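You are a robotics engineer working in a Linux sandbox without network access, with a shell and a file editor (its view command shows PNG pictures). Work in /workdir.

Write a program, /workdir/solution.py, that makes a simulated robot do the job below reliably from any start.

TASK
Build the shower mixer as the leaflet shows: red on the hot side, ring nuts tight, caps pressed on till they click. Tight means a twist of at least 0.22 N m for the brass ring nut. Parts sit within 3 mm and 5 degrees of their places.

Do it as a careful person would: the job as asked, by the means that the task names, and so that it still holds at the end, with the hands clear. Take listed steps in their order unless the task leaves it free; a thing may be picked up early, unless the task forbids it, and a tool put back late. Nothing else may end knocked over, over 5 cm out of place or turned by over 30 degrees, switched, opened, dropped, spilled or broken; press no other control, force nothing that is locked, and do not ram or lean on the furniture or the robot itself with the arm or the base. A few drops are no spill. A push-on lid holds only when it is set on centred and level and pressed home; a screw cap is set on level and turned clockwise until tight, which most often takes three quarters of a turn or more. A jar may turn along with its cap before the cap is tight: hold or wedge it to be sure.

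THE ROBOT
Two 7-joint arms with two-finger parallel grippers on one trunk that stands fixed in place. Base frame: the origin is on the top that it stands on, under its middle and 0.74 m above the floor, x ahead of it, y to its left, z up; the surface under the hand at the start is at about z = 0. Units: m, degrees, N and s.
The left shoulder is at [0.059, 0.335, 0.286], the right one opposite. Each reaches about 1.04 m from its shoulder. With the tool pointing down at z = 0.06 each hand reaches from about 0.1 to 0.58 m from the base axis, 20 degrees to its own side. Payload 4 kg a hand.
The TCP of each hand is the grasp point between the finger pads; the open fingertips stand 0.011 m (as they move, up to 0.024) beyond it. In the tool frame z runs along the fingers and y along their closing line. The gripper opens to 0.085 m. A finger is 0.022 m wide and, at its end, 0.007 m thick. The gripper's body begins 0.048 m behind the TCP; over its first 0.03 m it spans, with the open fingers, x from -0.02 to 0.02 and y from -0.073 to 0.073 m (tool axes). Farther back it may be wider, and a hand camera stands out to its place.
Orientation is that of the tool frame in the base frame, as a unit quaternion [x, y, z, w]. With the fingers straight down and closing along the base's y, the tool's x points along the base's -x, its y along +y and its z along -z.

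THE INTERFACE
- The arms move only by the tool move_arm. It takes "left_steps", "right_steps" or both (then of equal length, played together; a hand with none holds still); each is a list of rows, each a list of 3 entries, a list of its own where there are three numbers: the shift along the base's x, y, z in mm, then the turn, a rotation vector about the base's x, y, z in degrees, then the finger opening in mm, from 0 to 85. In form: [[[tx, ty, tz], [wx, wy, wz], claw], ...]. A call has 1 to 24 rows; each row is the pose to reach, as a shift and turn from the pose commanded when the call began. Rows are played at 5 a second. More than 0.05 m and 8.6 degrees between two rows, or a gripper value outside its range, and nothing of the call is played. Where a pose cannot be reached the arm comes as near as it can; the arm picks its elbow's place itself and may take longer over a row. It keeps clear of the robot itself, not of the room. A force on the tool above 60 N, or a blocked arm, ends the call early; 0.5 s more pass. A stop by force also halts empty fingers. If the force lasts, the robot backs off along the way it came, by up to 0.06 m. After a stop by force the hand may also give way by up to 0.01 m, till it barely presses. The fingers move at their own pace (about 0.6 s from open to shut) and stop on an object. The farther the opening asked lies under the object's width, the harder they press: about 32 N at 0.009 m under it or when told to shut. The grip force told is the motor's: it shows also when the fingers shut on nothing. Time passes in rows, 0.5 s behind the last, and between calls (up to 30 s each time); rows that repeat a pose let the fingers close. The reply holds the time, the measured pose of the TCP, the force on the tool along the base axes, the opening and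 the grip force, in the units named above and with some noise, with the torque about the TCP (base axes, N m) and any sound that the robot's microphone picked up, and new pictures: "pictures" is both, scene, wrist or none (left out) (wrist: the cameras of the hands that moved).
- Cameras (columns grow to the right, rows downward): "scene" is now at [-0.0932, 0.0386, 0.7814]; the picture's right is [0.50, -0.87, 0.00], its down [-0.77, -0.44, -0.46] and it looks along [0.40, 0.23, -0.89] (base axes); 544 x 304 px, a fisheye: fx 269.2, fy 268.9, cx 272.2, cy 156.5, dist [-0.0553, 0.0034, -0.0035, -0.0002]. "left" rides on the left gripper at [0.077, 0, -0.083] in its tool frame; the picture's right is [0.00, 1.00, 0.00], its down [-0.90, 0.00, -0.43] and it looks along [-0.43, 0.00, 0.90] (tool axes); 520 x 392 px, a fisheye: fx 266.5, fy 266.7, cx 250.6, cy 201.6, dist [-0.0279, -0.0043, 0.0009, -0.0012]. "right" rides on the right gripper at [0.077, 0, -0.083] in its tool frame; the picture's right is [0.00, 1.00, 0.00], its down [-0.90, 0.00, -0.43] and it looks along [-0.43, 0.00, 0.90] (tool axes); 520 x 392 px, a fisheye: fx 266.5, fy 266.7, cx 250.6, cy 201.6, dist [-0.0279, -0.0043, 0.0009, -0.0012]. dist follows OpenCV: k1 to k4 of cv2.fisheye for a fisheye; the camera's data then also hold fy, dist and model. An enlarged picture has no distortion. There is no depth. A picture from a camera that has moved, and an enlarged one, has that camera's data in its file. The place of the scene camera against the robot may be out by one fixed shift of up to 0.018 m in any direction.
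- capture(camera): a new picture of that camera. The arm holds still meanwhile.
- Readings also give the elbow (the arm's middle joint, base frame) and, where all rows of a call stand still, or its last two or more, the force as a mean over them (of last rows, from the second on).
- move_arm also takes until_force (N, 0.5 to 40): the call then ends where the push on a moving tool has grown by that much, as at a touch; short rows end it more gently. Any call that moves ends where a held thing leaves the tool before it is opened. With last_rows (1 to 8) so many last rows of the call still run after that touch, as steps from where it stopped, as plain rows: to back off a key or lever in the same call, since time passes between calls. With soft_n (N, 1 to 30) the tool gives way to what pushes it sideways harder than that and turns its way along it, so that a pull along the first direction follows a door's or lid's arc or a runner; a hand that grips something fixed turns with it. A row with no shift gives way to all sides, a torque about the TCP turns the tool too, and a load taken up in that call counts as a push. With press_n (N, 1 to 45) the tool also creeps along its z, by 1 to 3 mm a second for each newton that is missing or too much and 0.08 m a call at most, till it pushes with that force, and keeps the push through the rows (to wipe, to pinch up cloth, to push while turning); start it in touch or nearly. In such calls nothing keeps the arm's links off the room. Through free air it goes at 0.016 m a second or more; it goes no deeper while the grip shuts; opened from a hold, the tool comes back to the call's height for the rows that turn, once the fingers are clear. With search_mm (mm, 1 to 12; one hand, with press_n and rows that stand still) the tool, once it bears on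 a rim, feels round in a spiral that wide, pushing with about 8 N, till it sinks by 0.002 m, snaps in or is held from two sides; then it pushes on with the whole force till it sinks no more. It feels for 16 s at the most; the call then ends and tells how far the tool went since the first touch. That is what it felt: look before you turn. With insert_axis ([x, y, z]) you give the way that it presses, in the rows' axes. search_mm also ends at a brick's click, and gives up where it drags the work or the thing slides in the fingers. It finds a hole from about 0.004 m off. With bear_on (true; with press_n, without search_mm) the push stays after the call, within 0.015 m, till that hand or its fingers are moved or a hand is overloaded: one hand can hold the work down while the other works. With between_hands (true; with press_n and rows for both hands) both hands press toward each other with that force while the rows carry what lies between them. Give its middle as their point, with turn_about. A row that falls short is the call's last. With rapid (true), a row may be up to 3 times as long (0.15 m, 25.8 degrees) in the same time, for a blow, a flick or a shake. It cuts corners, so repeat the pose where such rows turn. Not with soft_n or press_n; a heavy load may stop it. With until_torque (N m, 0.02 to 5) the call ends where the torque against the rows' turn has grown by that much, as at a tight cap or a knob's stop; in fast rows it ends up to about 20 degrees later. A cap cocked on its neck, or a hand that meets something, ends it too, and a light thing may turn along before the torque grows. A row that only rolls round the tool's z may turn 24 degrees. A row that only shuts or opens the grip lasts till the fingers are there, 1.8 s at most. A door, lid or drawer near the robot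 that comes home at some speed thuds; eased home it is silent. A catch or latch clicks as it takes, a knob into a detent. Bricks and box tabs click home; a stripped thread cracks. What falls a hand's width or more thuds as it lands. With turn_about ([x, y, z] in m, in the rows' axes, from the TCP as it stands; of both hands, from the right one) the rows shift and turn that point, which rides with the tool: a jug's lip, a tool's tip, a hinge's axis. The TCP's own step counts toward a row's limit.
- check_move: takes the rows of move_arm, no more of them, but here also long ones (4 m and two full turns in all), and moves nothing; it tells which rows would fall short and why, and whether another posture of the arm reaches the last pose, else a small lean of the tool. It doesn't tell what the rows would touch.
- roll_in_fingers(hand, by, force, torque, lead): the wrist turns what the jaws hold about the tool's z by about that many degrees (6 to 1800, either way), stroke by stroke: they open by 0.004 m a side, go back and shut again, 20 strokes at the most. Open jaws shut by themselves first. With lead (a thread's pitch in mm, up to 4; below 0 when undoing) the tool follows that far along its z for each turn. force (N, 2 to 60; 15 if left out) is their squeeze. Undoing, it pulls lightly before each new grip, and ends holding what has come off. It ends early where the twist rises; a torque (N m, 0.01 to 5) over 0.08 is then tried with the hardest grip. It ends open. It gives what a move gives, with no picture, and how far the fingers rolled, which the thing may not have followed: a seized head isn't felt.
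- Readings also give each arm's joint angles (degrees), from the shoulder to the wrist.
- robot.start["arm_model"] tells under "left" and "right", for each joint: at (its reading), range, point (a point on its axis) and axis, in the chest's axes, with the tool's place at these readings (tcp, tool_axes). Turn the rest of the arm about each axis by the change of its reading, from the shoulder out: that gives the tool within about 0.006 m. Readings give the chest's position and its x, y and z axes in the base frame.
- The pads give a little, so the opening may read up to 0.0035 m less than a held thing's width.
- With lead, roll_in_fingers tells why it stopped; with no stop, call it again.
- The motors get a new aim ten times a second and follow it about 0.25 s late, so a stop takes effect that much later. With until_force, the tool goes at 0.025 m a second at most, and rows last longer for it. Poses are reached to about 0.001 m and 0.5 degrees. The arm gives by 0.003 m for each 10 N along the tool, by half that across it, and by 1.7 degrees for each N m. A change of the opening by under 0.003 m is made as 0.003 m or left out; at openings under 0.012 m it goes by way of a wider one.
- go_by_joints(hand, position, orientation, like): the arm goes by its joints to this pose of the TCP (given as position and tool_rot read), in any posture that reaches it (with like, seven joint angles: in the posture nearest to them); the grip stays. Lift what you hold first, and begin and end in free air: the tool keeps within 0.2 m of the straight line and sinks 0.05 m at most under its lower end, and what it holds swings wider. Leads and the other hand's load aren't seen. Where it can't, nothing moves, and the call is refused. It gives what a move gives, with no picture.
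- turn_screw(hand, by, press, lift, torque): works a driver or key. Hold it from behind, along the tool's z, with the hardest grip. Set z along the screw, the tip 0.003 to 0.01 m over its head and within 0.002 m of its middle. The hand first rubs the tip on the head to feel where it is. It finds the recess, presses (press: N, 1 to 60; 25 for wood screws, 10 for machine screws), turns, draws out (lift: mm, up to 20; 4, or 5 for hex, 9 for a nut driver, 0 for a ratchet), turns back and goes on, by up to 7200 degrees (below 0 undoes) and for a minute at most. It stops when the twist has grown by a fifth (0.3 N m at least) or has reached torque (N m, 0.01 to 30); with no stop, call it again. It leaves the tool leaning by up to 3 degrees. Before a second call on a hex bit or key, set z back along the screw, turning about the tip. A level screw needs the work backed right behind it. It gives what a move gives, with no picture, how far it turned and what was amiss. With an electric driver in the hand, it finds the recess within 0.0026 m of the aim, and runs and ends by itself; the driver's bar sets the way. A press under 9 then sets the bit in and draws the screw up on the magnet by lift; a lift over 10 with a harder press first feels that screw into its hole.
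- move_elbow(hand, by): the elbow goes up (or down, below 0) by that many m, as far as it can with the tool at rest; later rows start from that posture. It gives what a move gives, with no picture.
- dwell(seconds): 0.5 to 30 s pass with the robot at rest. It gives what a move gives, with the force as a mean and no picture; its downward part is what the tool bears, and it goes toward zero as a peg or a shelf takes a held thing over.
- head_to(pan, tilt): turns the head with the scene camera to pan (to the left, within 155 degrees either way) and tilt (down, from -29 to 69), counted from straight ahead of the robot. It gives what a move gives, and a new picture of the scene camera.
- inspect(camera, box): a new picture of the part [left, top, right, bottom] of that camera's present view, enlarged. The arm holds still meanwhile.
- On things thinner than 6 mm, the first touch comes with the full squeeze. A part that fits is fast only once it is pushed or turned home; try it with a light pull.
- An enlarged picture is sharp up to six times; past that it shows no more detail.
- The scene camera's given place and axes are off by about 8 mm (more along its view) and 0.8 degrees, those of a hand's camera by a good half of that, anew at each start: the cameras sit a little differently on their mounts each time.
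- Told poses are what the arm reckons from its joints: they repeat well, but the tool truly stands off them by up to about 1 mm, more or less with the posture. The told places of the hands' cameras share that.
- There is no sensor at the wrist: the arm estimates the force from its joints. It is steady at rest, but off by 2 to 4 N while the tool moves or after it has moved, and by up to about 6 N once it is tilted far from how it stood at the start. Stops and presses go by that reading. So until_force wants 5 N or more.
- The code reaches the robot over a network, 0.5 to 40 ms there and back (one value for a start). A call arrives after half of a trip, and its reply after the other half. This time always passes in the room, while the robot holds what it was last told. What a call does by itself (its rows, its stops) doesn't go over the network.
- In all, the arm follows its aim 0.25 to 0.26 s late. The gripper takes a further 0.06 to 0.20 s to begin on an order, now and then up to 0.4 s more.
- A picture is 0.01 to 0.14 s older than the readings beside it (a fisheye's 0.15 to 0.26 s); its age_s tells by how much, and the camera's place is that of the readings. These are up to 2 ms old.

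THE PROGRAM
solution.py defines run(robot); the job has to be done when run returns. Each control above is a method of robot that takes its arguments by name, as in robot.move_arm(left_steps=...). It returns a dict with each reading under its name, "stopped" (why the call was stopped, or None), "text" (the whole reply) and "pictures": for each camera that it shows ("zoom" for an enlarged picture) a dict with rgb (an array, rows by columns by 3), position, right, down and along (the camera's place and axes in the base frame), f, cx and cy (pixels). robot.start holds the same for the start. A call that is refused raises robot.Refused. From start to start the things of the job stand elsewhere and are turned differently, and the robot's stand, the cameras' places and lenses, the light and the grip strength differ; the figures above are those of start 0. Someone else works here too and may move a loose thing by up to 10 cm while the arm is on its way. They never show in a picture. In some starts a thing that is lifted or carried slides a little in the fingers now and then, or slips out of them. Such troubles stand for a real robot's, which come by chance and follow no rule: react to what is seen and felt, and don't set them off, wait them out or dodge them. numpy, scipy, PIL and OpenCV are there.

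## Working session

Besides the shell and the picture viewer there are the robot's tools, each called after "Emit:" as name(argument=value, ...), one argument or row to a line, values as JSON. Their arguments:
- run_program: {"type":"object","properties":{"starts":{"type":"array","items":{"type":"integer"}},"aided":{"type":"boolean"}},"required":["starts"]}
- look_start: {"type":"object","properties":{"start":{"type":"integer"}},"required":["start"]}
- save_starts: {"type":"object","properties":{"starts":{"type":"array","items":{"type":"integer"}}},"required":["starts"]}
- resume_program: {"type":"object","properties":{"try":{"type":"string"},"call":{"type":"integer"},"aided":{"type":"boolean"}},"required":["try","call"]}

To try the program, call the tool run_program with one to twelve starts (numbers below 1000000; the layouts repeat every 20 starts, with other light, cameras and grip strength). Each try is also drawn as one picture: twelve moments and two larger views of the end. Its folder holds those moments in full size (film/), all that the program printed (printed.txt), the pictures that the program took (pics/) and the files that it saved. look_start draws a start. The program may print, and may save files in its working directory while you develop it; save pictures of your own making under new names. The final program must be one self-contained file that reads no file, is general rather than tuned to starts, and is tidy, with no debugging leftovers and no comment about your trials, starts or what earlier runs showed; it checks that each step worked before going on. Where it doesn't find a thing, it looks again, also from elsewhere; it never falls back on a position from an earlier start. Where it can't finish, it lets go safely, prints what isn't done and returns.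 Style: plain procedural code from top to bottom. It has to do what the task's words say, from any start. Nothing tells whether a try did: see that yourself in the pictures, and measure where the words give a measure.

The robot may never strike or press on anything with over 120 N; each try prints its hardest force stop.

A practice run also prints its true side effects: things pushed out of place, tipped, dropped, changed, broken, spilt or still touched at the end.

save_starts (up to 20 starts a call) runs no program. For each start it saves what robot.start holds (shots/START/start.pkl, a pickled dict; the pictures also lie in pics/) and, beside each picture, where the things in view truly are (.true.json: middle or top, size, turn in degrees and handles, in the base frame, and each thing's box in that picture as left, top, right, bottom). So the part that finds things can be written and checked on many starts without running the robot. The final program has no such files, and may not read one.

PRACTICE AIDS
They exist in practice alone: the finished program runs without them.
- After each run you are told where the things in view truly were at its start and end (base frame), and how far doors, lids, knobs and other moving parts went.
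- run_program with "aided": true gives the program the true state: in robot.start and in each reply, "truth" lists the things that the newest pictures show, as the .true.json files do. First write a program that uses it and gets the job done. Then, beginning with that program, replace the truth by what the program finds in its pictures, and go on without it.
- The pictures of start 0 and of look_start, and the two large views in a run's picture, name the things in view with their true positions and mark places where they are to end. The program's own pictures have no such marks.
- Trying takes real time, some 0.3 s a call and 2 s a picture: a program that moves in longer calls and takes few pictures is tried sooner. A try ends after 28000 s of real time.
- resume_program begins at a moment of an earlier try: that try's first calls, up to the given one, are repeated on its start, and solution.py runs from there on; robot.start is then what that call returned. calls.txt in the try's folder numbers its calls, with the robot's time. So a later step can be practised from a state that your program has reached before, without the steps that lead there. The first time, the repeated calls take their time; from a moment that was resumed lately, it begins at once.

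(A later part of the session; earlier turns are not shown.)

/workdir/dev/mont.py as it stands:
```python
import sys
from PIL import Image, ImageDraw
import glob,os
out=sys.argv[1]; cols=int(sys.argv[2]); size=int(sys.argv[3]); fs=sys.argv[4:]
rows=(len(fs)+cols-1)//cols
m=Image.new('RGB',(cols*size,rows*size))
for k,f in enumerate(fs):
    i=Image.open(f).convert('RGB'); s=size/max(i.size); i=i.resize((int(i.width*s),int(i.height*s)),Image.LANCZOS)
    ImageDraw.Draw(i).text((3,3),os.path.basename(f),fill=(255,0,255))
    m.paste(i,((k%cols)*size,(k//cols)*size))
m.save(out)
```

```bash
cd /workdir; head -c 6000 runs/004_start1/printed.txt; ls runs/004_start1 runs/004_start1/pics | tr '\n' ' '; P=runs/004_start1/pics; python3 dev/mont.py v/a.png 4 400 $(ls $P/*.png | grep -v 000_ | head -16);  python3 dev/mont.py v/b.png 4 400 $(ls $P/*.png | grep -v 000_ | tail -n +17)
```

```text
/workdir/runs/004_start1 ['.link', 'solution.py', 'printed.txt', 'pics'] True
[{'name': 'red mixer cartridge', 'centre': [0.41, 0.361, 0.04], 'size': [0.024, 0.024, 0.08], 'yaw': 6.0, 'tilt': 0, 'foot_top_z': [0.0, 0.081]}, {'name': 'white mixer cartridge', 'centre': [0.353, 0.317, 0.037], 'size': [0.024, 0.024, 0.066], 'yaw': -96.0, 'tilt': 0, 'foot_top_z': [0.004, 0.071]}, {'name': 'blue mixer cartridge', 'centre': [0.365, 0.437, 0.044], 'size': [0.024, 0.024, 0.08], 'yaw': -96.0, 'tilt': 0, 'foot_top_z': [0.004, 0.085]}, {'name': 'chrome cover plate', 'centre': [0.361, -0.156, 0.015], 'size': [0.224, 0.056, 0.008], 'yaw': -87.0, 'tilt': 0, 'foot_top_z': [0.011, 0.019]}, {'name': 'chrome sleeve', 'centre': [0.285, -0.091, 0.011], 'size': [0.03, 0.03, 0.014], 'yaw': -87.0, 'tilt': 0, 'foot_top_z': [0.004, 0.019]}, {'name': 'black fluted handle', 'centre': [0.217, -0.09, 0.015], 'size': [0.043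, 0.043, 0.022], 'yaw': -87.0, 'tilt': 0, 'foot_top_z': [0.004, 0.026]}, {'name': 'chrome sleeve', 'centre': [0.289, -0.16, 0.011], 'size': [0.03, 0.03, 0.014], 'yaw': -87.0, 'tilt': 0, 'foot_top_z': [0.004, 0.019]}, {'name': 'black fluted handle', 'centre': [0.221, -0.169, 0.015], 'size': [0.043, 0.043, 0.022], 'yaw': -87.0, 'tilt': 0, 'foot_top_z': [0.004, 0.026]}, {'name': 'brass ring nut', 'centre': [0.294, 0.451, 0.011], 'size': [0.043, 0.043, 0.014], 'yaw': -96.0, 'tilt': 0, 'foot_top_z': [0.004, 0.018]}, {'name': 'brass ring nut', 'centre': [0.287, 0.384, 0.011], 'size': [0.043, 0.043, 0.014], 'yaw': -96.0, 'tilt': 0, 'foot_top_z': [0.004, 0.018]}, {'name': 'brass ring nut', 'centre': [0.298, 0.322, 0.011], 'size': [0.043, 0.043, 0.014], 'yaw': 160.0, 'tilt': 0, 'foot_top_z': [0.004, 0.018]}, {'name': 'red index cap', 'centre': [0.218, 0.356, 0.011], 'size': [0.019, 0.019, 0.013], 'yaw': -96.0, 'tilt': 0, 'foot_top_z': [0.004, 0.017]}, {'name': 'blue index cap', 'centre': [0.225, 0.425, 0.011], 'size': [0.019, 0.019, 0.013], 'yaw': -96.0, 'tilt': 0, 'foot_top_z': [0.004, 0.017]}, {'name': 'chrome diverter cap', 'centre': [0.256, -0.243, 0.016], 'size': [0.03, 0.03, 0.024], 'yaw': -87.0, 'tilt': 0, 'foot_top_z': [0.004, 0.028]}, {'name': 'shower mixer leaflet', 'centre': [0.548, 0.128, 0.133], 'size': [0.42, 0.193, 0.265], 'yaw': -89.0, 'tilt': 0, 'foot_top_z': [0.0, 0.265]}, {'name': 'teal beach shorts', 'centre': [0.534, 0.54, 0.034], 'corners': [[0.496, 0.392, 0.002], [0.615, 0.417, 0.003], [0.589, 0.646, 0.001], [0.441, 0.615, 0.034]], 'top_z': 0.115, 'own_corners': [[0.488, 0.551, 0.001], [0.497, 0.422, 0.001], [0.602, 0.422, 0.006], [0.627, 0.571, 0.002]], 'lies_open': 0.18, 'neck': [0.554, 0.465, 0.001]}]
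 right t 1.9 p [0.3298, -0.1604, 0.1601] q [0.0, 1.0, 0.001, 0.0] F [-1.2, 0.5, -0.7] T [0.0, -0.06, 0.03] w 0.0853 g 0.0 stop None j [33.0, 13.6, 1.5, 122.2, -0.7, 44.2, 148.8]
zoom  [117, 62, 392, 337] 1.49 times; it has an f, cx and cy of its own
zoom  [295, 89, 360, 155] 6.37 times; it has an f, cx and cy of its own
zoom  [294, 9, 371, 86] 3.62 times; it has an f, cx and cy of its own
zoom  [122, 59, 188, 125] 5.35 times; it has an f, cx and cy of its own
 left t 4.2 p [0.3297, 0.38, 0.1898] q [0.001, 1.0, 0.001, 0.0] F [0.5, 1.1, -0.9] T [-0.11, -0.02, -0.02] w 0.0853 g 0.1 stop None j [11.8, 4.7, 24.2, 126.6, -2.4, 49.1, -165.9]
zoom  [267, 162, 348, 242] 5.98 times; it has an f, cx and cy of its own
zoom  [144, 151, 226, 232] 5.77 times; it has an f, cx and cy of its own
zoom  [194, 203, 270, 279] 6.52 times; it has an f, cx and cy of its own
zoom  [218, 82, 289, 153] 6.42 times; it has an f, cx and cy of its own
zoom  [204, 29, 244, 69] 7.28 times; it has an f, cx and cy of its own
 left t 5.7 p [0.2825, 0.3798, 0.1478] q [0.002, 0.997, 0.0, 0.08] F [1.6, 0.8, -0.3] T [-0.12, 0.09, 0.01] w 0.0853 g 0.1 stop None j [9.4, -1.7, 25.6, 145.2, -4.1, 27.5, -160.0]
zoom  [259, 191, 364, 296] 4.34 times; it has an f, cx and cy of its own
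zoom  [128, 181, 236, 289] 4.18 times; it has an f, cx and cy of its own
zoom  [185, 228, 280, 323] 4.81 times; it has an f, cx and cy of its own
zoom  [214, 112, 296, 195] 5.92 times; it has an f, cx and cy of its own
zoom  [193, 48, 244, 99] 7.28 times; it has an f, cx and cy of its own
 left t 7.2 p [0.383, 0.2989, 0.2385] q [0.001, 0.995, 0.002, -0.095] F [0.5, 0.4, -1.3] T [-0.07, 0.09, -0.07] w 0.0853 g 0.0 stop None j [27.1, 15.4, 28.4, 104.7, -7.1, 72.8, -176.0]
 left t 8.9 p [0.413, 0.1181, 0.1878] q [0.001, 0.995, 0.002, -0.096] F [0.0, 0.5, -0.8] T [-0.09, -0.11, 0.0] w 0.0853 g 0.0 stop None j [63.4, 37.4, 58.9, 95.5, -33.3, 78.1, -175.9]
zoom  [111, 0, 391, 227] 1.23 times; it has an f, cx and cy of its own
zoom  [308, 58, 371, 122] 5.58 times; it has an f, cx and cy of its own
zoom  [218, 52, 285, 119] 6.11 times; it has an f, cx and cy of its own
zoom  [131, 58, 195, 122] 5.59 times; it has an f, cx and cy of its own
 left t 10.3 p [0.3024, 0.1195, 0.1482] q [0.001, 0.997, -0.002, 0.079] F [0.4, 0.8, -1.7] T [-0.08, -0.05, -0.13] w 0.0853 g 0.0 stop None j [108.1, 32.2, 86.3, 130.6, -41.7, 45.7, -175.3]
zoom  [80, 2, 422, 344] 0.92 times; it has an f, cx and cy of its own
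zoom  [302, 126, 400, 223] 4.22 times; it has an f, cx and cy of its own
zoom  [199, 120, 304, 226] 4.70 times; it has an f, cx and cy of its own
 right t 12.9 p [0.2453, -0.1592, 0.1063] q [-0.001, 0.994, -0.002, 0.105] F [-0.3, -0.7, -0.7] T [0.12, -0.14, -0.04] w 0.0853 g 0.1 stop None j [45.0, 12.3, -11.1, 144.7, 37.8, 20.6, 89.1]
zoom  [120, 139, 387, 392] 1.36 times; it has an f, cx and cy of its own
zoom  [298, 174, 371, 247] 6.20 times; it has an f, cx and cy of its own
zoom  [304, 84, 406, 186] 3.68 times; it has an f, cx and cy of its own
zoom  [100, 145, 178, 223] 5.21 times; it has an f, cx and cy of its own
runs/004_start1: calls.txt film film.png log.pkl pics printed.txt solution.py  runs/004_start1/pics: 000_left.json 000_left.png 000_right.json 000_right.png 000_scene.json 000_scene.png 002_right.json 002_right.png 003_zoom.json 003_zoom.png 004_zoom.json 004_zoom.png 005_zoom.json 005_zoom.png 006_zoom.json 006_zoom.png 008_left.json 008_left.png 009_zoom.json 009_zoom.png 010_zoom.json 010_zoom.png 011_zoom.json 011_zoom.png 012_zoom.json 012_zoom.png 013_zoom.json 013_zoom.png 016_left.json 016_left.png 017_zoom.json 017_zoom.png 018_zoom.json 018_zoom.png 019_zoom.json 019_zoom.png 020_zoom.json 020_zoom.png 021_zoom.json 021_zoom.png 024_left.json 024_left.png 025_zoom.json 025_zoom.png 026_zoom.json 026_zoom.png 027_zoom.json 027_zoom.png 028_zoom.json 028_zoom.png 030_left.json 030_left.png 031_zoom.json 031_zoom.png 032_zoom.json 032_zoom.png 033_zoom.json 033_zoom.png 036_right.json 036_right.png 037_zoom.json 037_zoom.png 038_zoom.json 038_zoom.png 039_zoom.json 039_zoom.png 040_zoom.json 040_zoom.png 
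```

View /workdir/v/a.png

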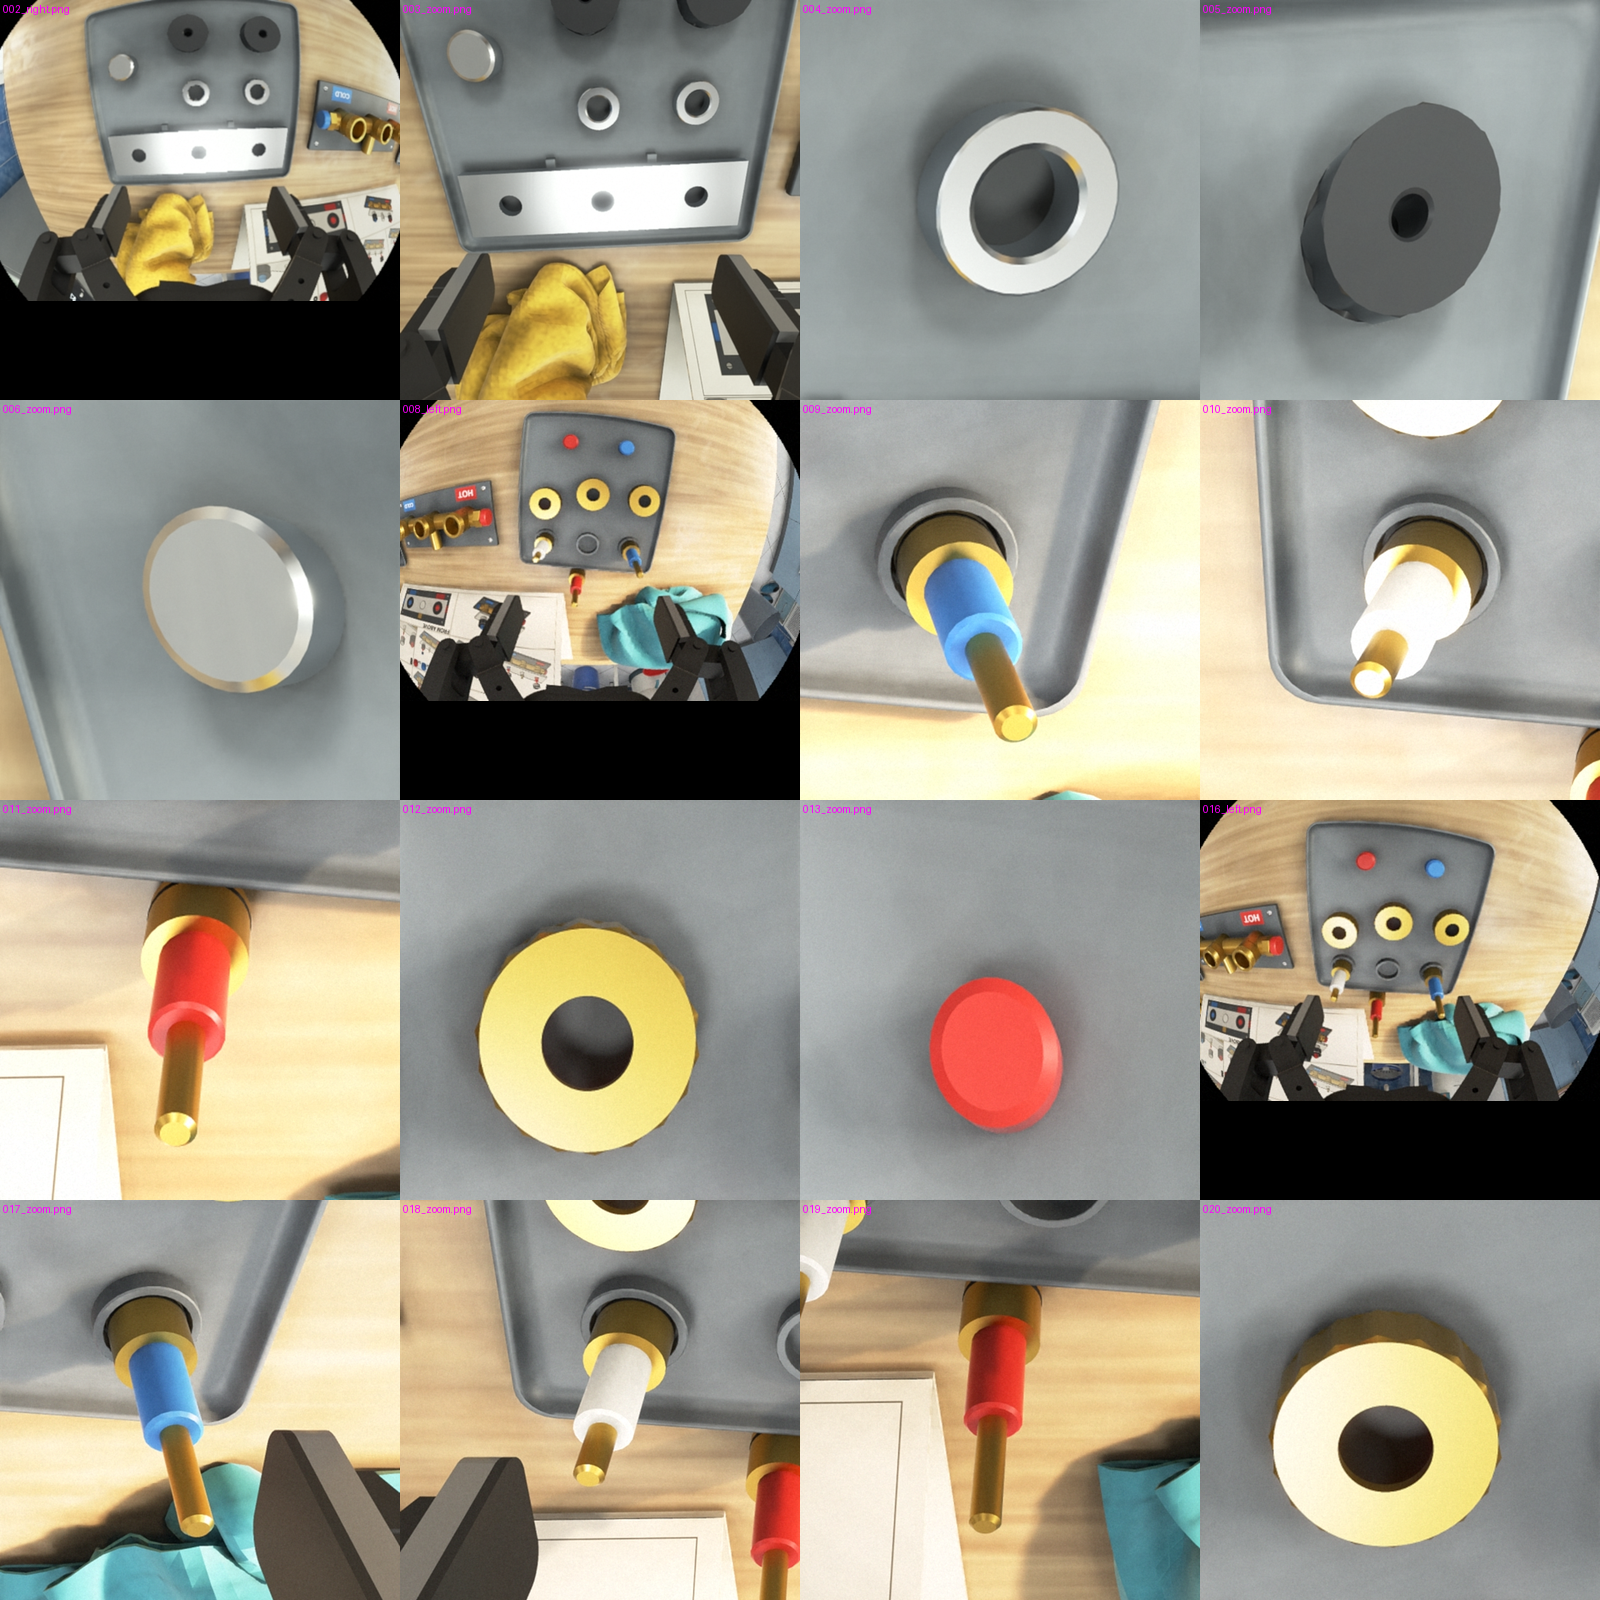

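View /workdir/v/b.png

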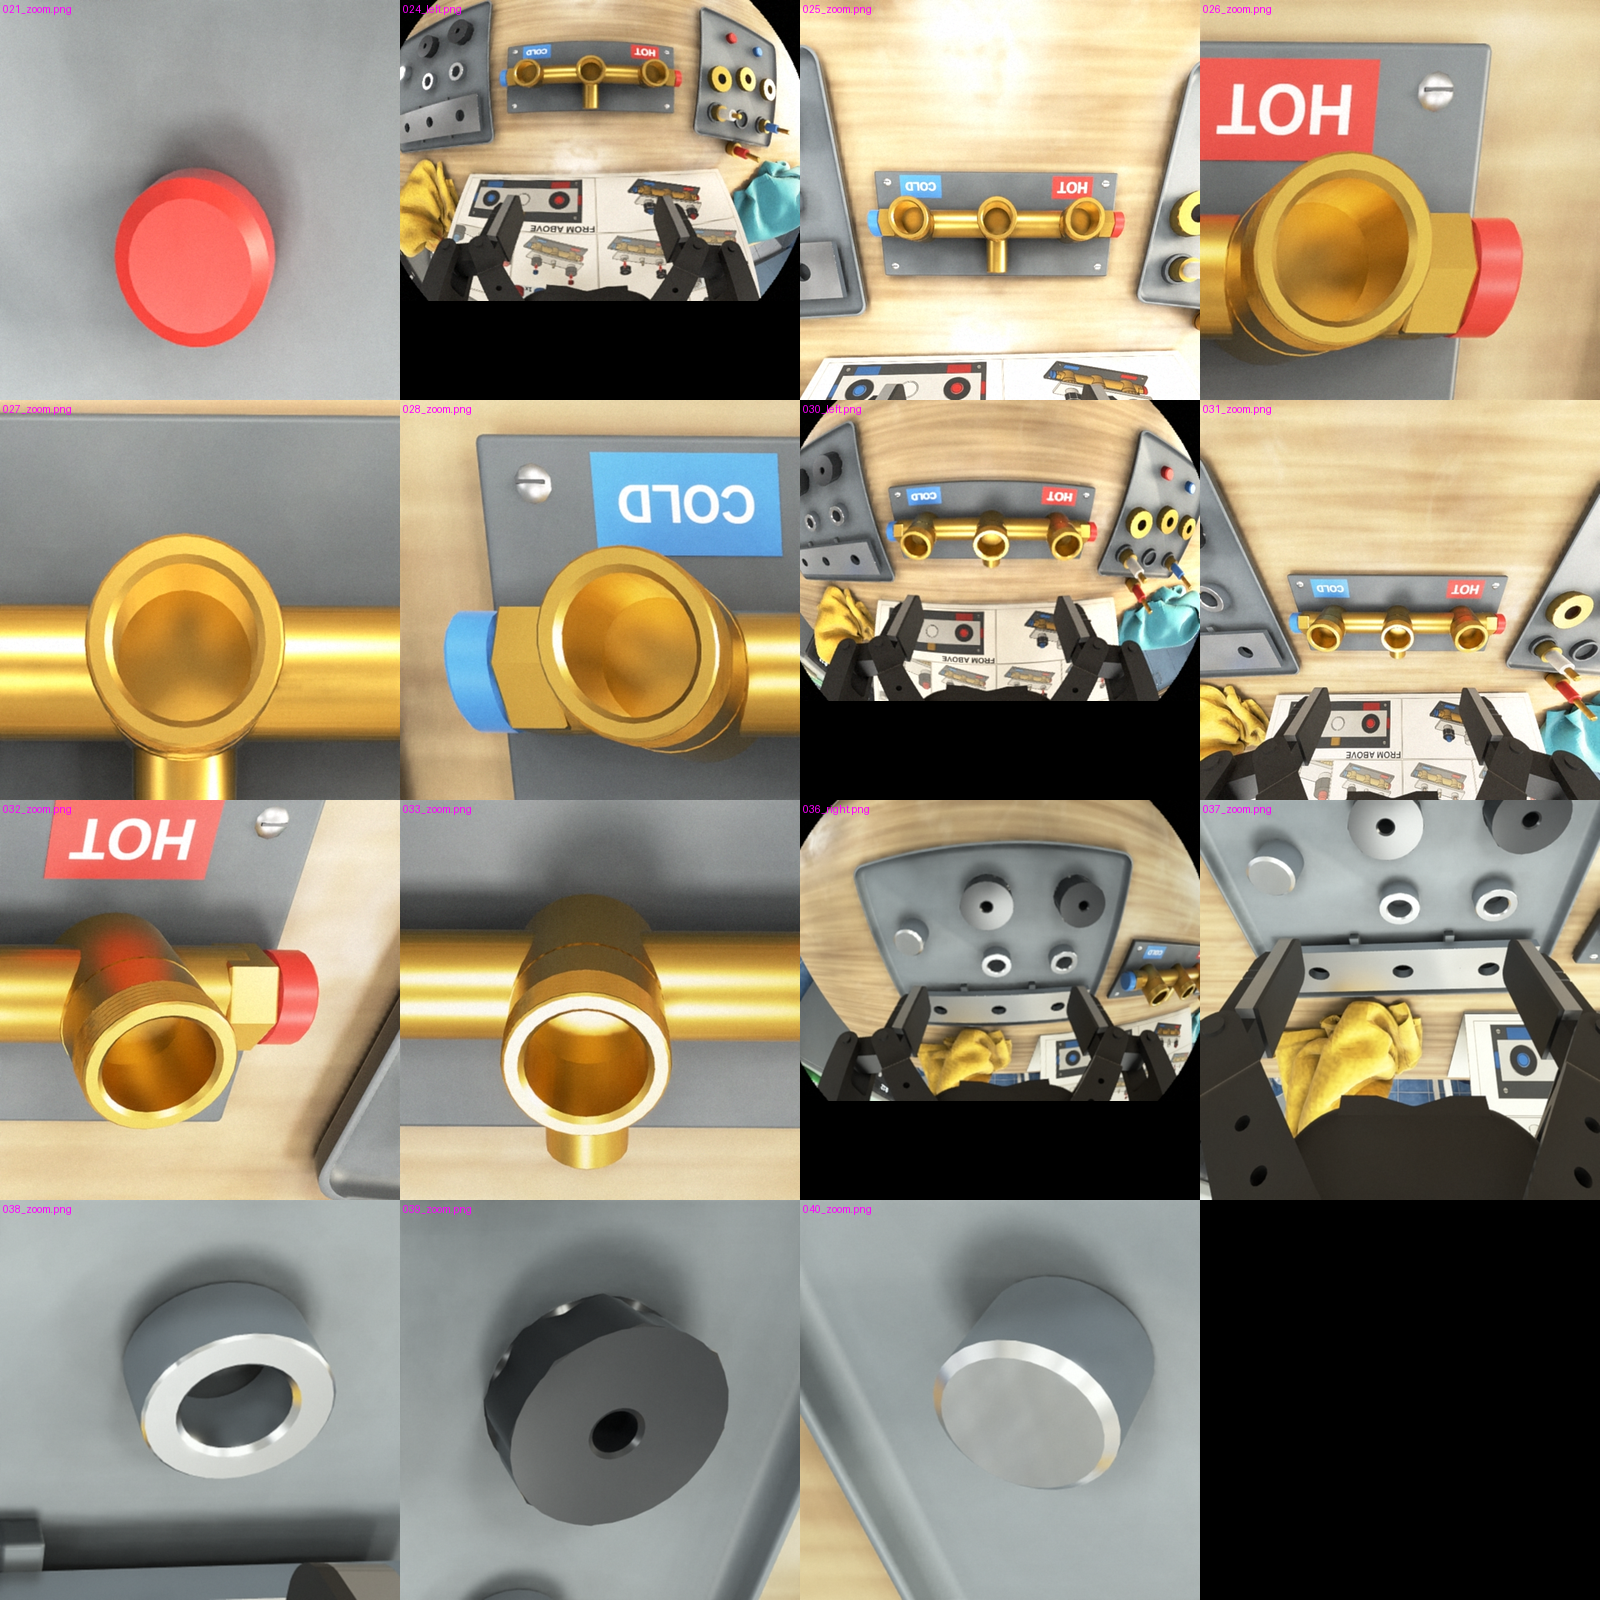

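```bash
cd /workdir
cat > dev/kin.py <<'EOF'
import numpy as np,pickle
from scipy.spatial.transform import Rotation as R
def fk(m,q):
    Rm=np.eye(3); t=np.zeros(3); pts=[];ax=[]
    for i in range(7):
        p=Rm@m['point'][i]+t; a=Rm@m['axis'][i]; pts.append(p); ax.append(a)
        D=R.from_rotvec(a/np.linalg.norm(a)*np.radians(q[i]-m['at'][i])).as_matrix()
        Rm=D@Rm; t=D@(t-p)+p
    return Rm@m['tcp']+t, Rm@np.array(m['tool_axes']).T, np.array(pts), np.array(ax)
if __name__=='__main__':
    st=pickle.load(open('shots/1/start.pkl','rb')); m=st['arm_model']['left']; c=np.array(st['chest position'])
    for q in ([9.4, -1.7, 25.6, 145.2, -4.1, 27.5, -160.0],[108.1, 32.2, 86.3, 130.6, -41.7, 45.7, -175.3],[0,0,0,0,0,0,0],[0,20,0,100,0,60,0]):
        p,M,pts,ax=fk(m,q); print(q,(p+c).round(4),M.round(2).tolist(),np.linalg.norm(pts[5]-pts[1]).round(4),np.linalg.norm(pts[5]-p).round(4))
    m=st['arm_model']['right']
    for q in ([0,20,0,100,0,60,0],[0,20,0,100,0,60,30]):
        p,M,pts,ax=fk(m,q); print(q,(p+c).round(4),M.round(2).tolist())
    m=st['arm_model']['left']
    p,M,pts,ax=fk(m,[0,20,0,100,0,60,30]);print(M.round(2).tolist())
EOF
python3 dev/kin.py
python3 - <<'EOF'
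import json,numpy as np
S={'L':np.array([0.059,0.335]),'R':np.array([0.059,-0.335])}
res={}
for s in range(20):
    for c in ['scene','left','right']:
        for t in json.load(open(f'/workdir/shots/{s}/pics/000_{c}.true.json'))['things']:
            res.setdefault(t['name'],[]).append([np.linalg.norm(np.array(t['centre'][:2])-S[h]) for h in 'LR']+t['centre'][:2])
for k,v in res.items():
    v=np.array(v); print(f'{k:26s}',v.min(0).round(3),v.max(0).round(3))
EOF
python3 -c "
import cv2,scipy,numpy; print(cv2.__version__,scipy.__version__,numpy.__version__)"; pip list 2>/dev/null; free -g
```

```text
[9.4, -1.7, 25.6, 145.2, -4.1, 27.5, -160.0] [0.2828 0.3797 0.1479] [[-0.99, 0.0, 0.16], [0.0, 1.0, -0.0], [-0.16, 0.0, -0.99]] 0.2444 0.3095
[108.1, 32.2, 86.3, 130.6, -41.7, 45.7, -175.3] [0.3026 0.1193 0.1483] [[-0.99, 0.0, 0.16], [0.0, 1.0, -0.0], [-0.16, -0.0, -0.99]] 0.3272 0.3095
[0, 0, 0, 0, 0, 0, 0] [0.06   0.3288 1.3305] [[-1.0, 0.0, 0.0], [-0.0, -1.0, 0.0], [0.0, 0.0, 1.0]] 0.7352 0.3095
[0, 20, 0, 100, 0, 60, 0] [0.4761 0.3289 0.2145] [[1.0, 0.0, -0.0], [0.0, -1.0, 0.0], [-0.0, -0.0, -1.0]] 0.4796 0.3095
[0, 20, 0, 100, 0, 60, 0] [ 0.476  -0.3286  0.2146] [[1.0, 0.0, 0.0], [0.0, -1.0, -0.0], [0.0, 0.0, -1.0]]
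[0, 20, 0, 100, 0, 60, 30] [ 0.476  -0.3287  0.2146] [[0.87, 0.5, 0.0], [0.5, -0.87, -0.0], [-0.0, 0.0, -1.0]]
[[0.87, -0.5, -0.0], [-0.5, -0.87, 0.0], [-0.0, -0.0, -1.0]]
red mixer cartridge        [0.273 0.678 0.33  0.245] [0.384 0.898 0.41  0.492]
white mixer cartridge      [0.227 0.679 0.284 0.254] [0.369 0.871 0.41  0.464]
blue mixer cartridge       [0.287 0.819 0.3   0.428] [0.356 0.922 0.377 0.54 ]
chrome cover plate         [ 0.486  0.323  0.3   -0.174] [ 0.589  0.402  0.361 -0.056]
chrome sleeve              [ 0.379  0.271  0.228 -0.17 ] [0.553 0.464 0.351 0.032]
black fluted handle        [ 0.354  0.22   0.16  -0.178] [0.538 0.384 0.223 0.014]
brass ring nut             [0.171 0.675 0.228 0.25 ] [0.348 0.909 0.396 0.547]
red index cap              [0.119 0.695 0.162 0.342] [0.188 0.795 0.232 0.445]
blue index cap             [0.166 0.764 0.162 0.412] [0.236 0.864 0.237 0.515]
chrome diverter cap        [ 0.511  0.188  0.19  -0.25 ] [ 0.617  0.267  0.259 -0.142]
teal beach shorts          [0.496 0.996 0.484 0.54 ] [0.564 1.085 0.534 0.64 ]
trim tray                  [ 0.451  0.337  0.274 -0.076] [ 0.465  0.354  0.287 -0.06 ]
shower mixer leaflet       [0.455 0.636 0.49  0.092] [0.547 0.748 0.554 0.232]
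cartridge tray             [0.226 0.748 0.28  0.38 ] [0.226 0.748 0.28  0.38 ]
shower mixer body          [0.33 0.52 0.31 0.12] [0.33 0.52 0.31 0.12]
4.12.0 1.16.1 2.3.5
               total        used        free      shared  buff/cache   available
Mem:               3           0           3           0           0           3
Swap:              0           0           0
```

```bash
cd /workdir; cat > dev/p_motion.py <<'EOF'
import cv2
import numpy as np
from scipy.optimize import least_squares
from scipy.spatial.transform import Rotation

UP = np.array([0.0, 0.0, 1.0])
SHOULDER = {"left": np.array([0.059, 0.335, 0.286]), "right": np.array([0.059, -0.335, 0.286])}
WRIST = 0.3095
CAMERA_AT = np.array([0.077, 0.0, -0.083])
state = {}


def call(control, **arguments):
    """Runs one control of the robot and keeps its readings."""
    reply = getattr(state["robot"], control)(**arguments)
    if "left_position" in reply:
        state["now"] = reply
    return reply


def reading(hand, name):
    return np.array(state["now"][f"{hand}_{name}"], float)


def tool_pose(hand):
    return reading(hand, "position"), Rotation.from_quat(reading(hand, "tool_rot")).as_matrix()


def attitude(heading, lean=0.0, roll=0.0):
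    """Tool axes with the camera toward heading; a positive lean raises the camera."""
    return Rotation.from_euler("ZYX", [heading, -lean, 180 + roll], degrees=True).as_matrix()


def wrap(angle):
    return (angle + 180) % 360 - 180


def arm_coordinates(hand, position, axes):
    """Wrist radius and bearing about the shoulder, TCP height, heading from that bearing, lean, roll."""
    offset = position - WRIST * axes[:, 2] - SHOULDER[hand]
    bearing = np.degrees(np.arctan2(offset[1], offset[0]))
    heading, pitch, roll = Rotation.from_matrix(axes).as_euler("ZYX", degrees=True)
    return np.array([np.hypot(*offset[:2]), bearing, position[2], wrap(heading - bearing), -pitch, wrap(roll - 180)])


def pose_from(hand, coordinates):
    radius, bearing, height, heading, lean, roll = coordinates
    axes = attitude(heading + bearing, lean, roll)
    position = SHOULDER[hand] + radius * np.array([np.cos(np.radians(bearing)), np.sin(np.radians(bearing)), 0])
    position = position + WRIST * axes[:, 2]
    position[2] = height
    return position, axes


def turn_between(first, second):
    return Rotation.from_matrix(second @ first.T).as_rotvec(degrees=True)


def play(hand, poses, **options):
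    """Plays tool poses as rows, from the pose that the hand has now."""
    position, axes = tool_pose(hand)
    opening = float(state["opening"][hand] * 1000)
    for first in range(0, len(poses), 24):
        rows = [[((p - position) * 1000).tolist(), turn_between(axes, a).tolist(), opening]
                for p, a in poses[first:first + 24]]
        reply = call("move_arm", **{f"{hand}_steps": rows}, **options)
        if reply["stopped"]:
            break
        position, axes = poses[min(first + 23, len(poses) - 1)]
    return reply


def eased(count):
    steps = np.arange(1, count + 1) / count
    return 0.5 * steps + 0.25 * (1 - np.cos(np.pi * steps))


def line(hand, position, axes=None, step=0.03, hold=1, **options):
    """Moves the TCP along a straight line."""
    start, start_axes = tool_pose(hand)
    turn = np.zeros(3) if axes is None else turn_between(start_axes, axes)
    count = int(max(np.linalg.norm(position - start) / step, np.linalg.norm(turn) / 6)) + 1
    poses = [(start + s * (position - start), Rotation.from_rotvec(s * turn, degrees=True).as_matrix() @ start_axes)
             for s in eased(count)]
    return play(hand, poses + poses[-1:] * hold, **options)


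def swing(hand, position, axes):
    """Moves round the shoulder, turning the wrist the way that its last joint allows."""
    start = arm_coordinates(hand, *tool_pose(hand))
    end = arm_coordinates(hand, position, axes)
    count = 1
    while True:
        poses = [pose_from(hand, start + s * (end - start)) for s in np.r_[0, eased(count)]]
        if all(np.linalg.norm(b[0] - a[0]) < 0.042 and np.linalg.norm(turn_between(a[1], b[1])) < 8.2
               for a, b in zip(poses, poses[1:])):
            return play(hand, poses[1:] + poses[-1:])
        count += 1 + count // 6


def set_opening(hand, opening, rows=2):
    state["opening"][hand] = opening
    return call("move_arm", **{f"{hand}_steps": [[[0, 0, 0], [0, 0, 0], opening * 1000]] * rows})
EOF
cat > dev/x2.py <<'EOF'
import pickle
LOG=[]
def show(h,tag=''):
    r=state['now']; p,a=tool_pose(h); c=arm_coordinates(h,p,a)
    print(f"{tag} {h} t{r['clock']} p{r[h+'_position']} hd{wrap(c[3]+c[1]):.1f} ln{c[4]:.1f} rl{c[5]:.1f} F{r[h+'_force']} T{r[h+'_ft_torque']} w{r[h+'_width']} g{r[h+'_grasp_force']} j{[round(v) for v in r[h+'_joint angles']]}", r['stopped'] or '')
    extra=[l for l in r['text'].split('\n') if not l.startswith(('left_','right_','clock','chest','head pan','left joints allow','right joints allow'))]
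    if extra: print('    >>',extra)
def init(robot):
    state['robot']=robot; state['now']=robot.start
    state['opening']={h:min(0.085,robot.start[h+'_width']) for h in('left','right')}
CA=np.array([[0,1,0],[-0.9026,0,-0.4304],[-0.4304,0,0.9026]]).T
def zoom(h,P,half,tag=''):
    p,a=tool_pose(h); o=p+a@CAMERA_AT; A=a@CA
    v=A.T@(np.array(P)-o); rr=np.hypot(v[0],v[1]); th=np.arctan2(rr,v[2]); thd=th*(1-0.028*th*th)
    u=250.6+266.5*thd*v[0]/max(rr,1e-9); w=201.6+266.5*thd*v[1]/max(rr,1e-9)
    hp=max(half/np.linalg.norm(v)*266.5,20)
    box=[int(max(0,u-hp)),int(max(0,w-hp)),int(min(520,u+hp)),int(min(392,w+hp))]
    z=call('inspect',camera=h,box=box)
    LOG.append(dict(tag=tag,hand=h,pic=z['pictures']['zoom'],p=p,a=a,truth=z.get('truth'),box=box,P=P))
    return z
def look_from(h,P,heading,lean,dist,off=0):
    a=attitude(heading,lean); d=a@Rotation.from_euler('y',off,degrees=True).apply(CA[:,2])
    p=np.array(P)-dist*d-a@CAMERA_AT
    swing(h,p,a); show(h)
def save(): pickle.dump(LOG,open('log.pkl','wb'))
def truth(name,near=None,r=None):
    T=[t for t in (r or state['now'])['truth'] if name in t['name']]
    if near is not None: T.sort(key=lambda t:np.linalg.norm(np.array(t['centre'][:2])-near[:2]))
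    return T[0]
EOF
cat > dev/e2.py <<'EOF'
def run(robot):
    init(robot)
    swing('right',np.array([0.36,-0.46,0.33]),attitude(90)); show('right')
    B=np.array([0.31,0.12,0.058])
    for hd,ln,dist in ((90,10,0.2),(30,0,0.2),(-30,0,0.2),(-100,10,0.2),(-160,10,0.2),(-160,-15,0.22),(-80,-15,0.22)):
        look_from('left',B,hd,ln,dist)
        for dy in (0.08,0,-0.08): zoom('left',B+[0,dy,-0.005],0.03,f'socket{dy}')
        if hd in(90,-100): zoom('left',B+[0,0,-0.03],0.13,'body')
    call('head_to',pan=12,tilt=55)
    z=call('inspect',camera='scene',box=[210,110,330,230])
    for name,P,half in (('blue',[0.35,0.44,0.044],0.045),('white',[0.403,0.355,0.033],0.04)):
        for hd,ln,dist in ((90,-20,0.23),(-20,-15,0.25),(-100,-20,0.25)):
            swing('left',np.array([0.38,0.38,0.22]),attitude(hd))
            look_from('left',P,hd,ln,dist); zoom('left',P,half,name)
            if name=='white':
                zoom('left',[0.278,0.38,0.011],0.03,'nut'); zoom('left',[0.212,0.415,0.011],0.02,'cap')
    swing('left',np.array([0.36,0.3,0.22]),attitude(-90))
    for hd,ln,dist in ((40,0,0.2),(-60,0,0.2),(-170,0,0.2)):
        look_from('left',[0.26,-0.17,0.02],hd,ln,dist)
        zoom('left',[0.278,-0.17,0.011],0.025,'sleeve'); zoom('left',[0.21,-0.175,0.015],0.03,'handle'); zoom('left',[0.24,-0.25,0.016],0.025,'div')
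        zoom('left',[0.35,-0.17,0.016],0.03,'platehole'); zoom('left',[0.35,-0.17,0.016],0.12,'plate')
    save()
EOF
cat dev/p_motion.py dev/x2.py dev/e2.py > solution.py
```

```text
(no output)
```

Emit:
run_program(
  starts=[17],
  aided=true,
)

```text
start 17: the program ran to its end; ended at 82 s after 78 calls; force stops 0; side effects: none; picture: runs/005_start17/film.png
truly, at the start (base frame, m): red mixer cartridge middle [0.35, 0.38, 0.044], turned -90.0 degrees; white mixer cartridge middle [0.403, 0.355, 0.033], turned 169.0 degrees; blue mixer cartridge middle [0.35, 0.44, 0.044], turned -90.0 degrees; chrome cover plate middle [0.35, -0.17, 0.015], turned -90.0 degrees; chrome sleeve middle [0.278, -0.1, 0.011], turned -90.0 degrees; black fluted handle middle [0.21, -0.095, 0.015], turned -90.0 degrees; chrome sleeve middle [0.278, -0.17, 0.011], turned -90.0 degrees; black fluted handle middle [0.21, -0.175, 0.015], turned -90.0 degrees; brass ring nut middle [0.278, 0.447, 0.011], turned -90.0 degrees; brass ring nut middle [0.278, 0.38, 0.011], turned -90.0 degrees; brass ring nut middle [0.278, 0.312, 0.011], turned -90.0 degrees; red index cap middle [0.212, 0.345, 0.011], turned -90.0 degrees; blue index cap middle [0.212, 0.415, 0.011], turned -90.0 degrees; chrome diverter cap middle [0.24, -0.25, 0.016], turned -90.0 degrees; shower mixer leaflet middle [0.541, 0.092, 0.133], turned -90.0 degrees; shower mixer body middle [0.31, 0.12, 0.029], turned -90.0 degrees
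truly, at the end (base frame, m): red mixer cartridge middle [0.35, 0.38, 0.044], turned -90.0 degrees; white mixer cartridge middle [0.403, 0.355, 0.033], turned 169.0 degrees; blue mixer cartridge middle [0.35, 0.44, 0.044], turned -90.0 degrees; chrome cover plate middle [0.35, -0.17, 0.015], turned -90.0 degrees; chrome sleeve middle [0.278, -0.1, 0.011], turned -90.0 degrees; black fluted handle middle [0.21, -0.095, 0.015], turned -90.0 degrees; chrome sleeve middle [0.278, -0.17, 0.011], turned -90.0 degrees; black fluted handle middle [0.21, -0.175, 0.015], turned -90.0 degrees; brass ring nut middle [0.278, 0.447, 0.011], turned -90.0 degrees; brass ring nut middle [0.278, 0.38, 0.011], turned -90.0 degrees; brass ring nut middle [0.278, 0.312, 0.011], turned -90.0 degrees; red index cap middle [0.212, 0.345, 0.011], turned -90.0 degrees; blue index cap middle [0.212, 0.415, 0.011], turned -90.0 degrees; chrome diverter cap middle [0.24, -0.25, 0.016], turned -90.0 degrees; trim tray middle [0.28, -0.17, 0.006], turned -90.0 degrees; yellow t-shirt middle [0.544, -0.22, 0.035], its own corners (two of the hem, then the upper outer ends) [[0.463, -0.216, 0.002], [0.539, -0.197, 0.001], [0.56, -0.319, 0.001], [0.483, -0.147, 0.003]], the middle of its top edge [0.636, -0.273, 0.002], 17% lying open
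 right t4.3 p[0.3601, -0.46, 0.33] hd90.2 ln0.2 rl-0.1 F[0.9, 1.3, 0.4] T[-0.18, 0.09, 0.02] w0.0852 g0.0 j[2, 2, 27, 100, -1, 78, 116] 
 left t8.6 p[0.3098, 0.1126, 0.1552] hd90.1 ln10.0 rl0.1 F[1.4, 0.2, 0.7] T[0.0, 0.41, -0.23] w0.0852 g0.1 j[47, 20, 0, 114, 8, 53, -143] 
 left t11.4 p[0.3184, 0.1241, 0.1556] hd30.1 ln-0.0 rl-0.1 F[3.0, -1.5, -0.2] T[0.14, 0.39, -0.07] w0.0852 g0.1 j[26, 16, -15, 120, 6, 44, -75] 
 left t14.1 p[0.3174, 0.1157, 0.1561] hd-30.0 ln0.2 rl0.1 F[1.4, -0.6, -1.1] T[0.27, 0.25, -0.09] w0.0852 g0.2 j[16, 19, -30, 119, 13, 45, -24] 
 left t17.2 p[0.3121, 0.1275, 0.1554] hd-100.2 ln9.8 rl0.1 F[1.5, 0.2, -1.9] T[-0.05, 0.31, -0.15] w0.0852 g0.1 j[-15, 22, -56, 124, 16, 39, 49] 
 left t20.0 p[0.3169, 0.1228, 0.1553] hd-159.9 ln10.0 rl-0.1 F[0.8, -1.4, -0.1] T[0.09, 0.13, -0.17] w0.0852 g0.1 j[-14, 38, -69, 114, 30, 58, 91] 
 left t21.5 p[0.2662, 0.1045, 0.1658] hd-160.0 ln-15.2 rl-0.1 F[0.9, 0.0, -0.7] T[-0.06, -0.14, -0.27] w0.0852 g0.1 j[15, 20, -60, 127, 43, 52, 58] 
 left t25.3 p[0.3185, 0.0726, 0.1649] hd-80.1 ln-14.8 rl-0.1 F[0.9, 1.4, -0.4] T[-0.35, 0.37, -0.13] w0.0852 g0.1 j[26, 32, -37, 102, 25, 69, 7] 
 left t35.7 p[0.35, 0.503, 0.1533] hd89.5 ln-20.1 rl-0.5 F[2.5, -0.9, 0.0] T[0.14, 0.36, -0.22] w0.0852 g0.0 j[-45, 25, 0, 110, -17, 60, -35] 
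 left t41.1 p[0.4123, 0.4171, 0.1739] hd-20.2 ln-15.0 rl-0.1 F[1.1, -1.8, 1.5] T[0.07, 0.17, -0.14] w0.0852 g0.1 j[-23, 28, -22, 101, 17, 68, 15] 
 left t46.4 p[0.3367, 0.3642, 0.1678] hd-100.2 ln-20.1 rl-0.2 F[1.9, 0.0, 1.4] T[-0.03, 0.26, -0.13] w0.0852 g0.1 j[-16, 12, -36, 130, 36, 50, 54] 
 left t55.3 p[0.4033, 0.4186, 0.1423] hd90.1 ln-20.0 rl-0.2 F[1.7, 0.0, 0.4] T[0.01, 0.13, -0.05] w0.0852 g0.1 j[-36, 26, -8, 112, -18, 53, -50] 
 left t61.3 p[0.465, 0.3325, 0.1629] hd-20.0 ln-15.1 rl0.0 F[-0.5, -0.5, 1.0] T[-0.05, 0.05, -0.07] w0.0852 g0.0 j[-14, 35, -26, 92, 18, 72, 2] 
 left t66.7 p[0.3891, 0.2787, 0.1567] hd-100.2 ln-20.1 rl-0.2 F[0.7, 0.9, 1.7] T[-0.19, 0.2, -0.13] w0.0852 g0.1 j[0, 23, -34, 118, 38, 57, 42] 
 left t73.3 p[0.2661, -0.1645, 0.117] hd39.9 ln0.1 rl0.1 F[2.3, 0.1, 0.1] T[0.19, 0.56, -0.24] w0.0852 g0.1 j[64, 41, -6, 83, 5, 56, -111] 
 left t77.7 p[0.2652, -0.1776, 0.1179] hd-59.9 ln-0.3 rl-0.2 F[1.6, -0.1, -1.1] T[0.04, 0.32, -0.12] w0.0852 g0.2 j[51, 47, -31, 79, 25, 61, -27] 
 left t82.1 p[0.2508, -0.1712, 0.1176] hd-170.1 ln0.1 rl-0.0 F[0.9, -0.6, 0.2] T[0.09, 0.21, -0.09] w0.0852 g0.1 j[41, 54, -57, 82, 47, 69, 67]
```

```bash
cd /workdir; python3 - <<'EOF'
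import pickle
from PIL import Image, ImageDraw
L=pickle.load(open('runs/005_start17/log.pkl','rb'))
print([(i,l['tag']) for i,l in enumerate(L)])
def mont(idx,out,cols,size):
    rows=(len(idx)+cols-1)//cols
    m=Image.new('RGB',(cols*size,rows*size))
    for k,i in enumerate(idx):
        im=Image.fromarray(L[i]['pic']['rgb']); s=size/max(im.size); im=im.resize((int(im.width*s),int(im.height*s)),Image.LANCZOS)
        ImageDraw.Draw(im).text((3,3),f"{i} {L[i]['tag']}",fill=(255,0,255)); m.paste(im,((k%cols)*size,(k//cols)*size))
    m.save(out)
mont(range(0,len(L)),'v/a.png',8,200)
EOF
ls runs/005_start17/pics | grep -n scene
```

```text
[(0, 'socket0.08'), (1, 'socket0'), (2, 'socket-0.08'), (3, 'body'), (4, 'socket0.08'), (5, 'socket0'), (6, 'socket-0.08'), (7, 'socket0.08'), (8, 'socket0'), (9, 'socket-0.08'), (10, 'socket0.08'), (11, 'socket0'), (12, 'socket-0.08'), (13, 'body'), (14, 'socket0.08'), (15, 'socket0'), (16, 'socket-0.08'), (17, 'socket0.08'), (18, 'socket0'), (19, 'socket-0.08'), (20, 'socket0.08'), (21, 'socket0'), (22, 'socket-0.08'), (23, 'blue'), (24, 'blue'), (25, 'blue'), (26, 'white'), (27, 'nut'), (28, 'cap'), (29, 'white'), (30, 'nut'), (31, 'cap'), (32, 'white'), (33, 'nut'), (34, 'cap'), (35, 'sleeve'), (36, 'handle'), (37, 'div'), (38, 'platehole'), (39, 'plate'), (40, 'sleeve'), (41, 'handle'), (42, 'div'), (43, 'platehole'), (44, 'plate'), (45, 'sleeve'), (46, 'handle'), (47, 'div'), (48, 'platehole'), (49, 'plate')]
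5:000_scene.json
6:000_scene.png
53:036_scene.json
54:036_scene.png
```

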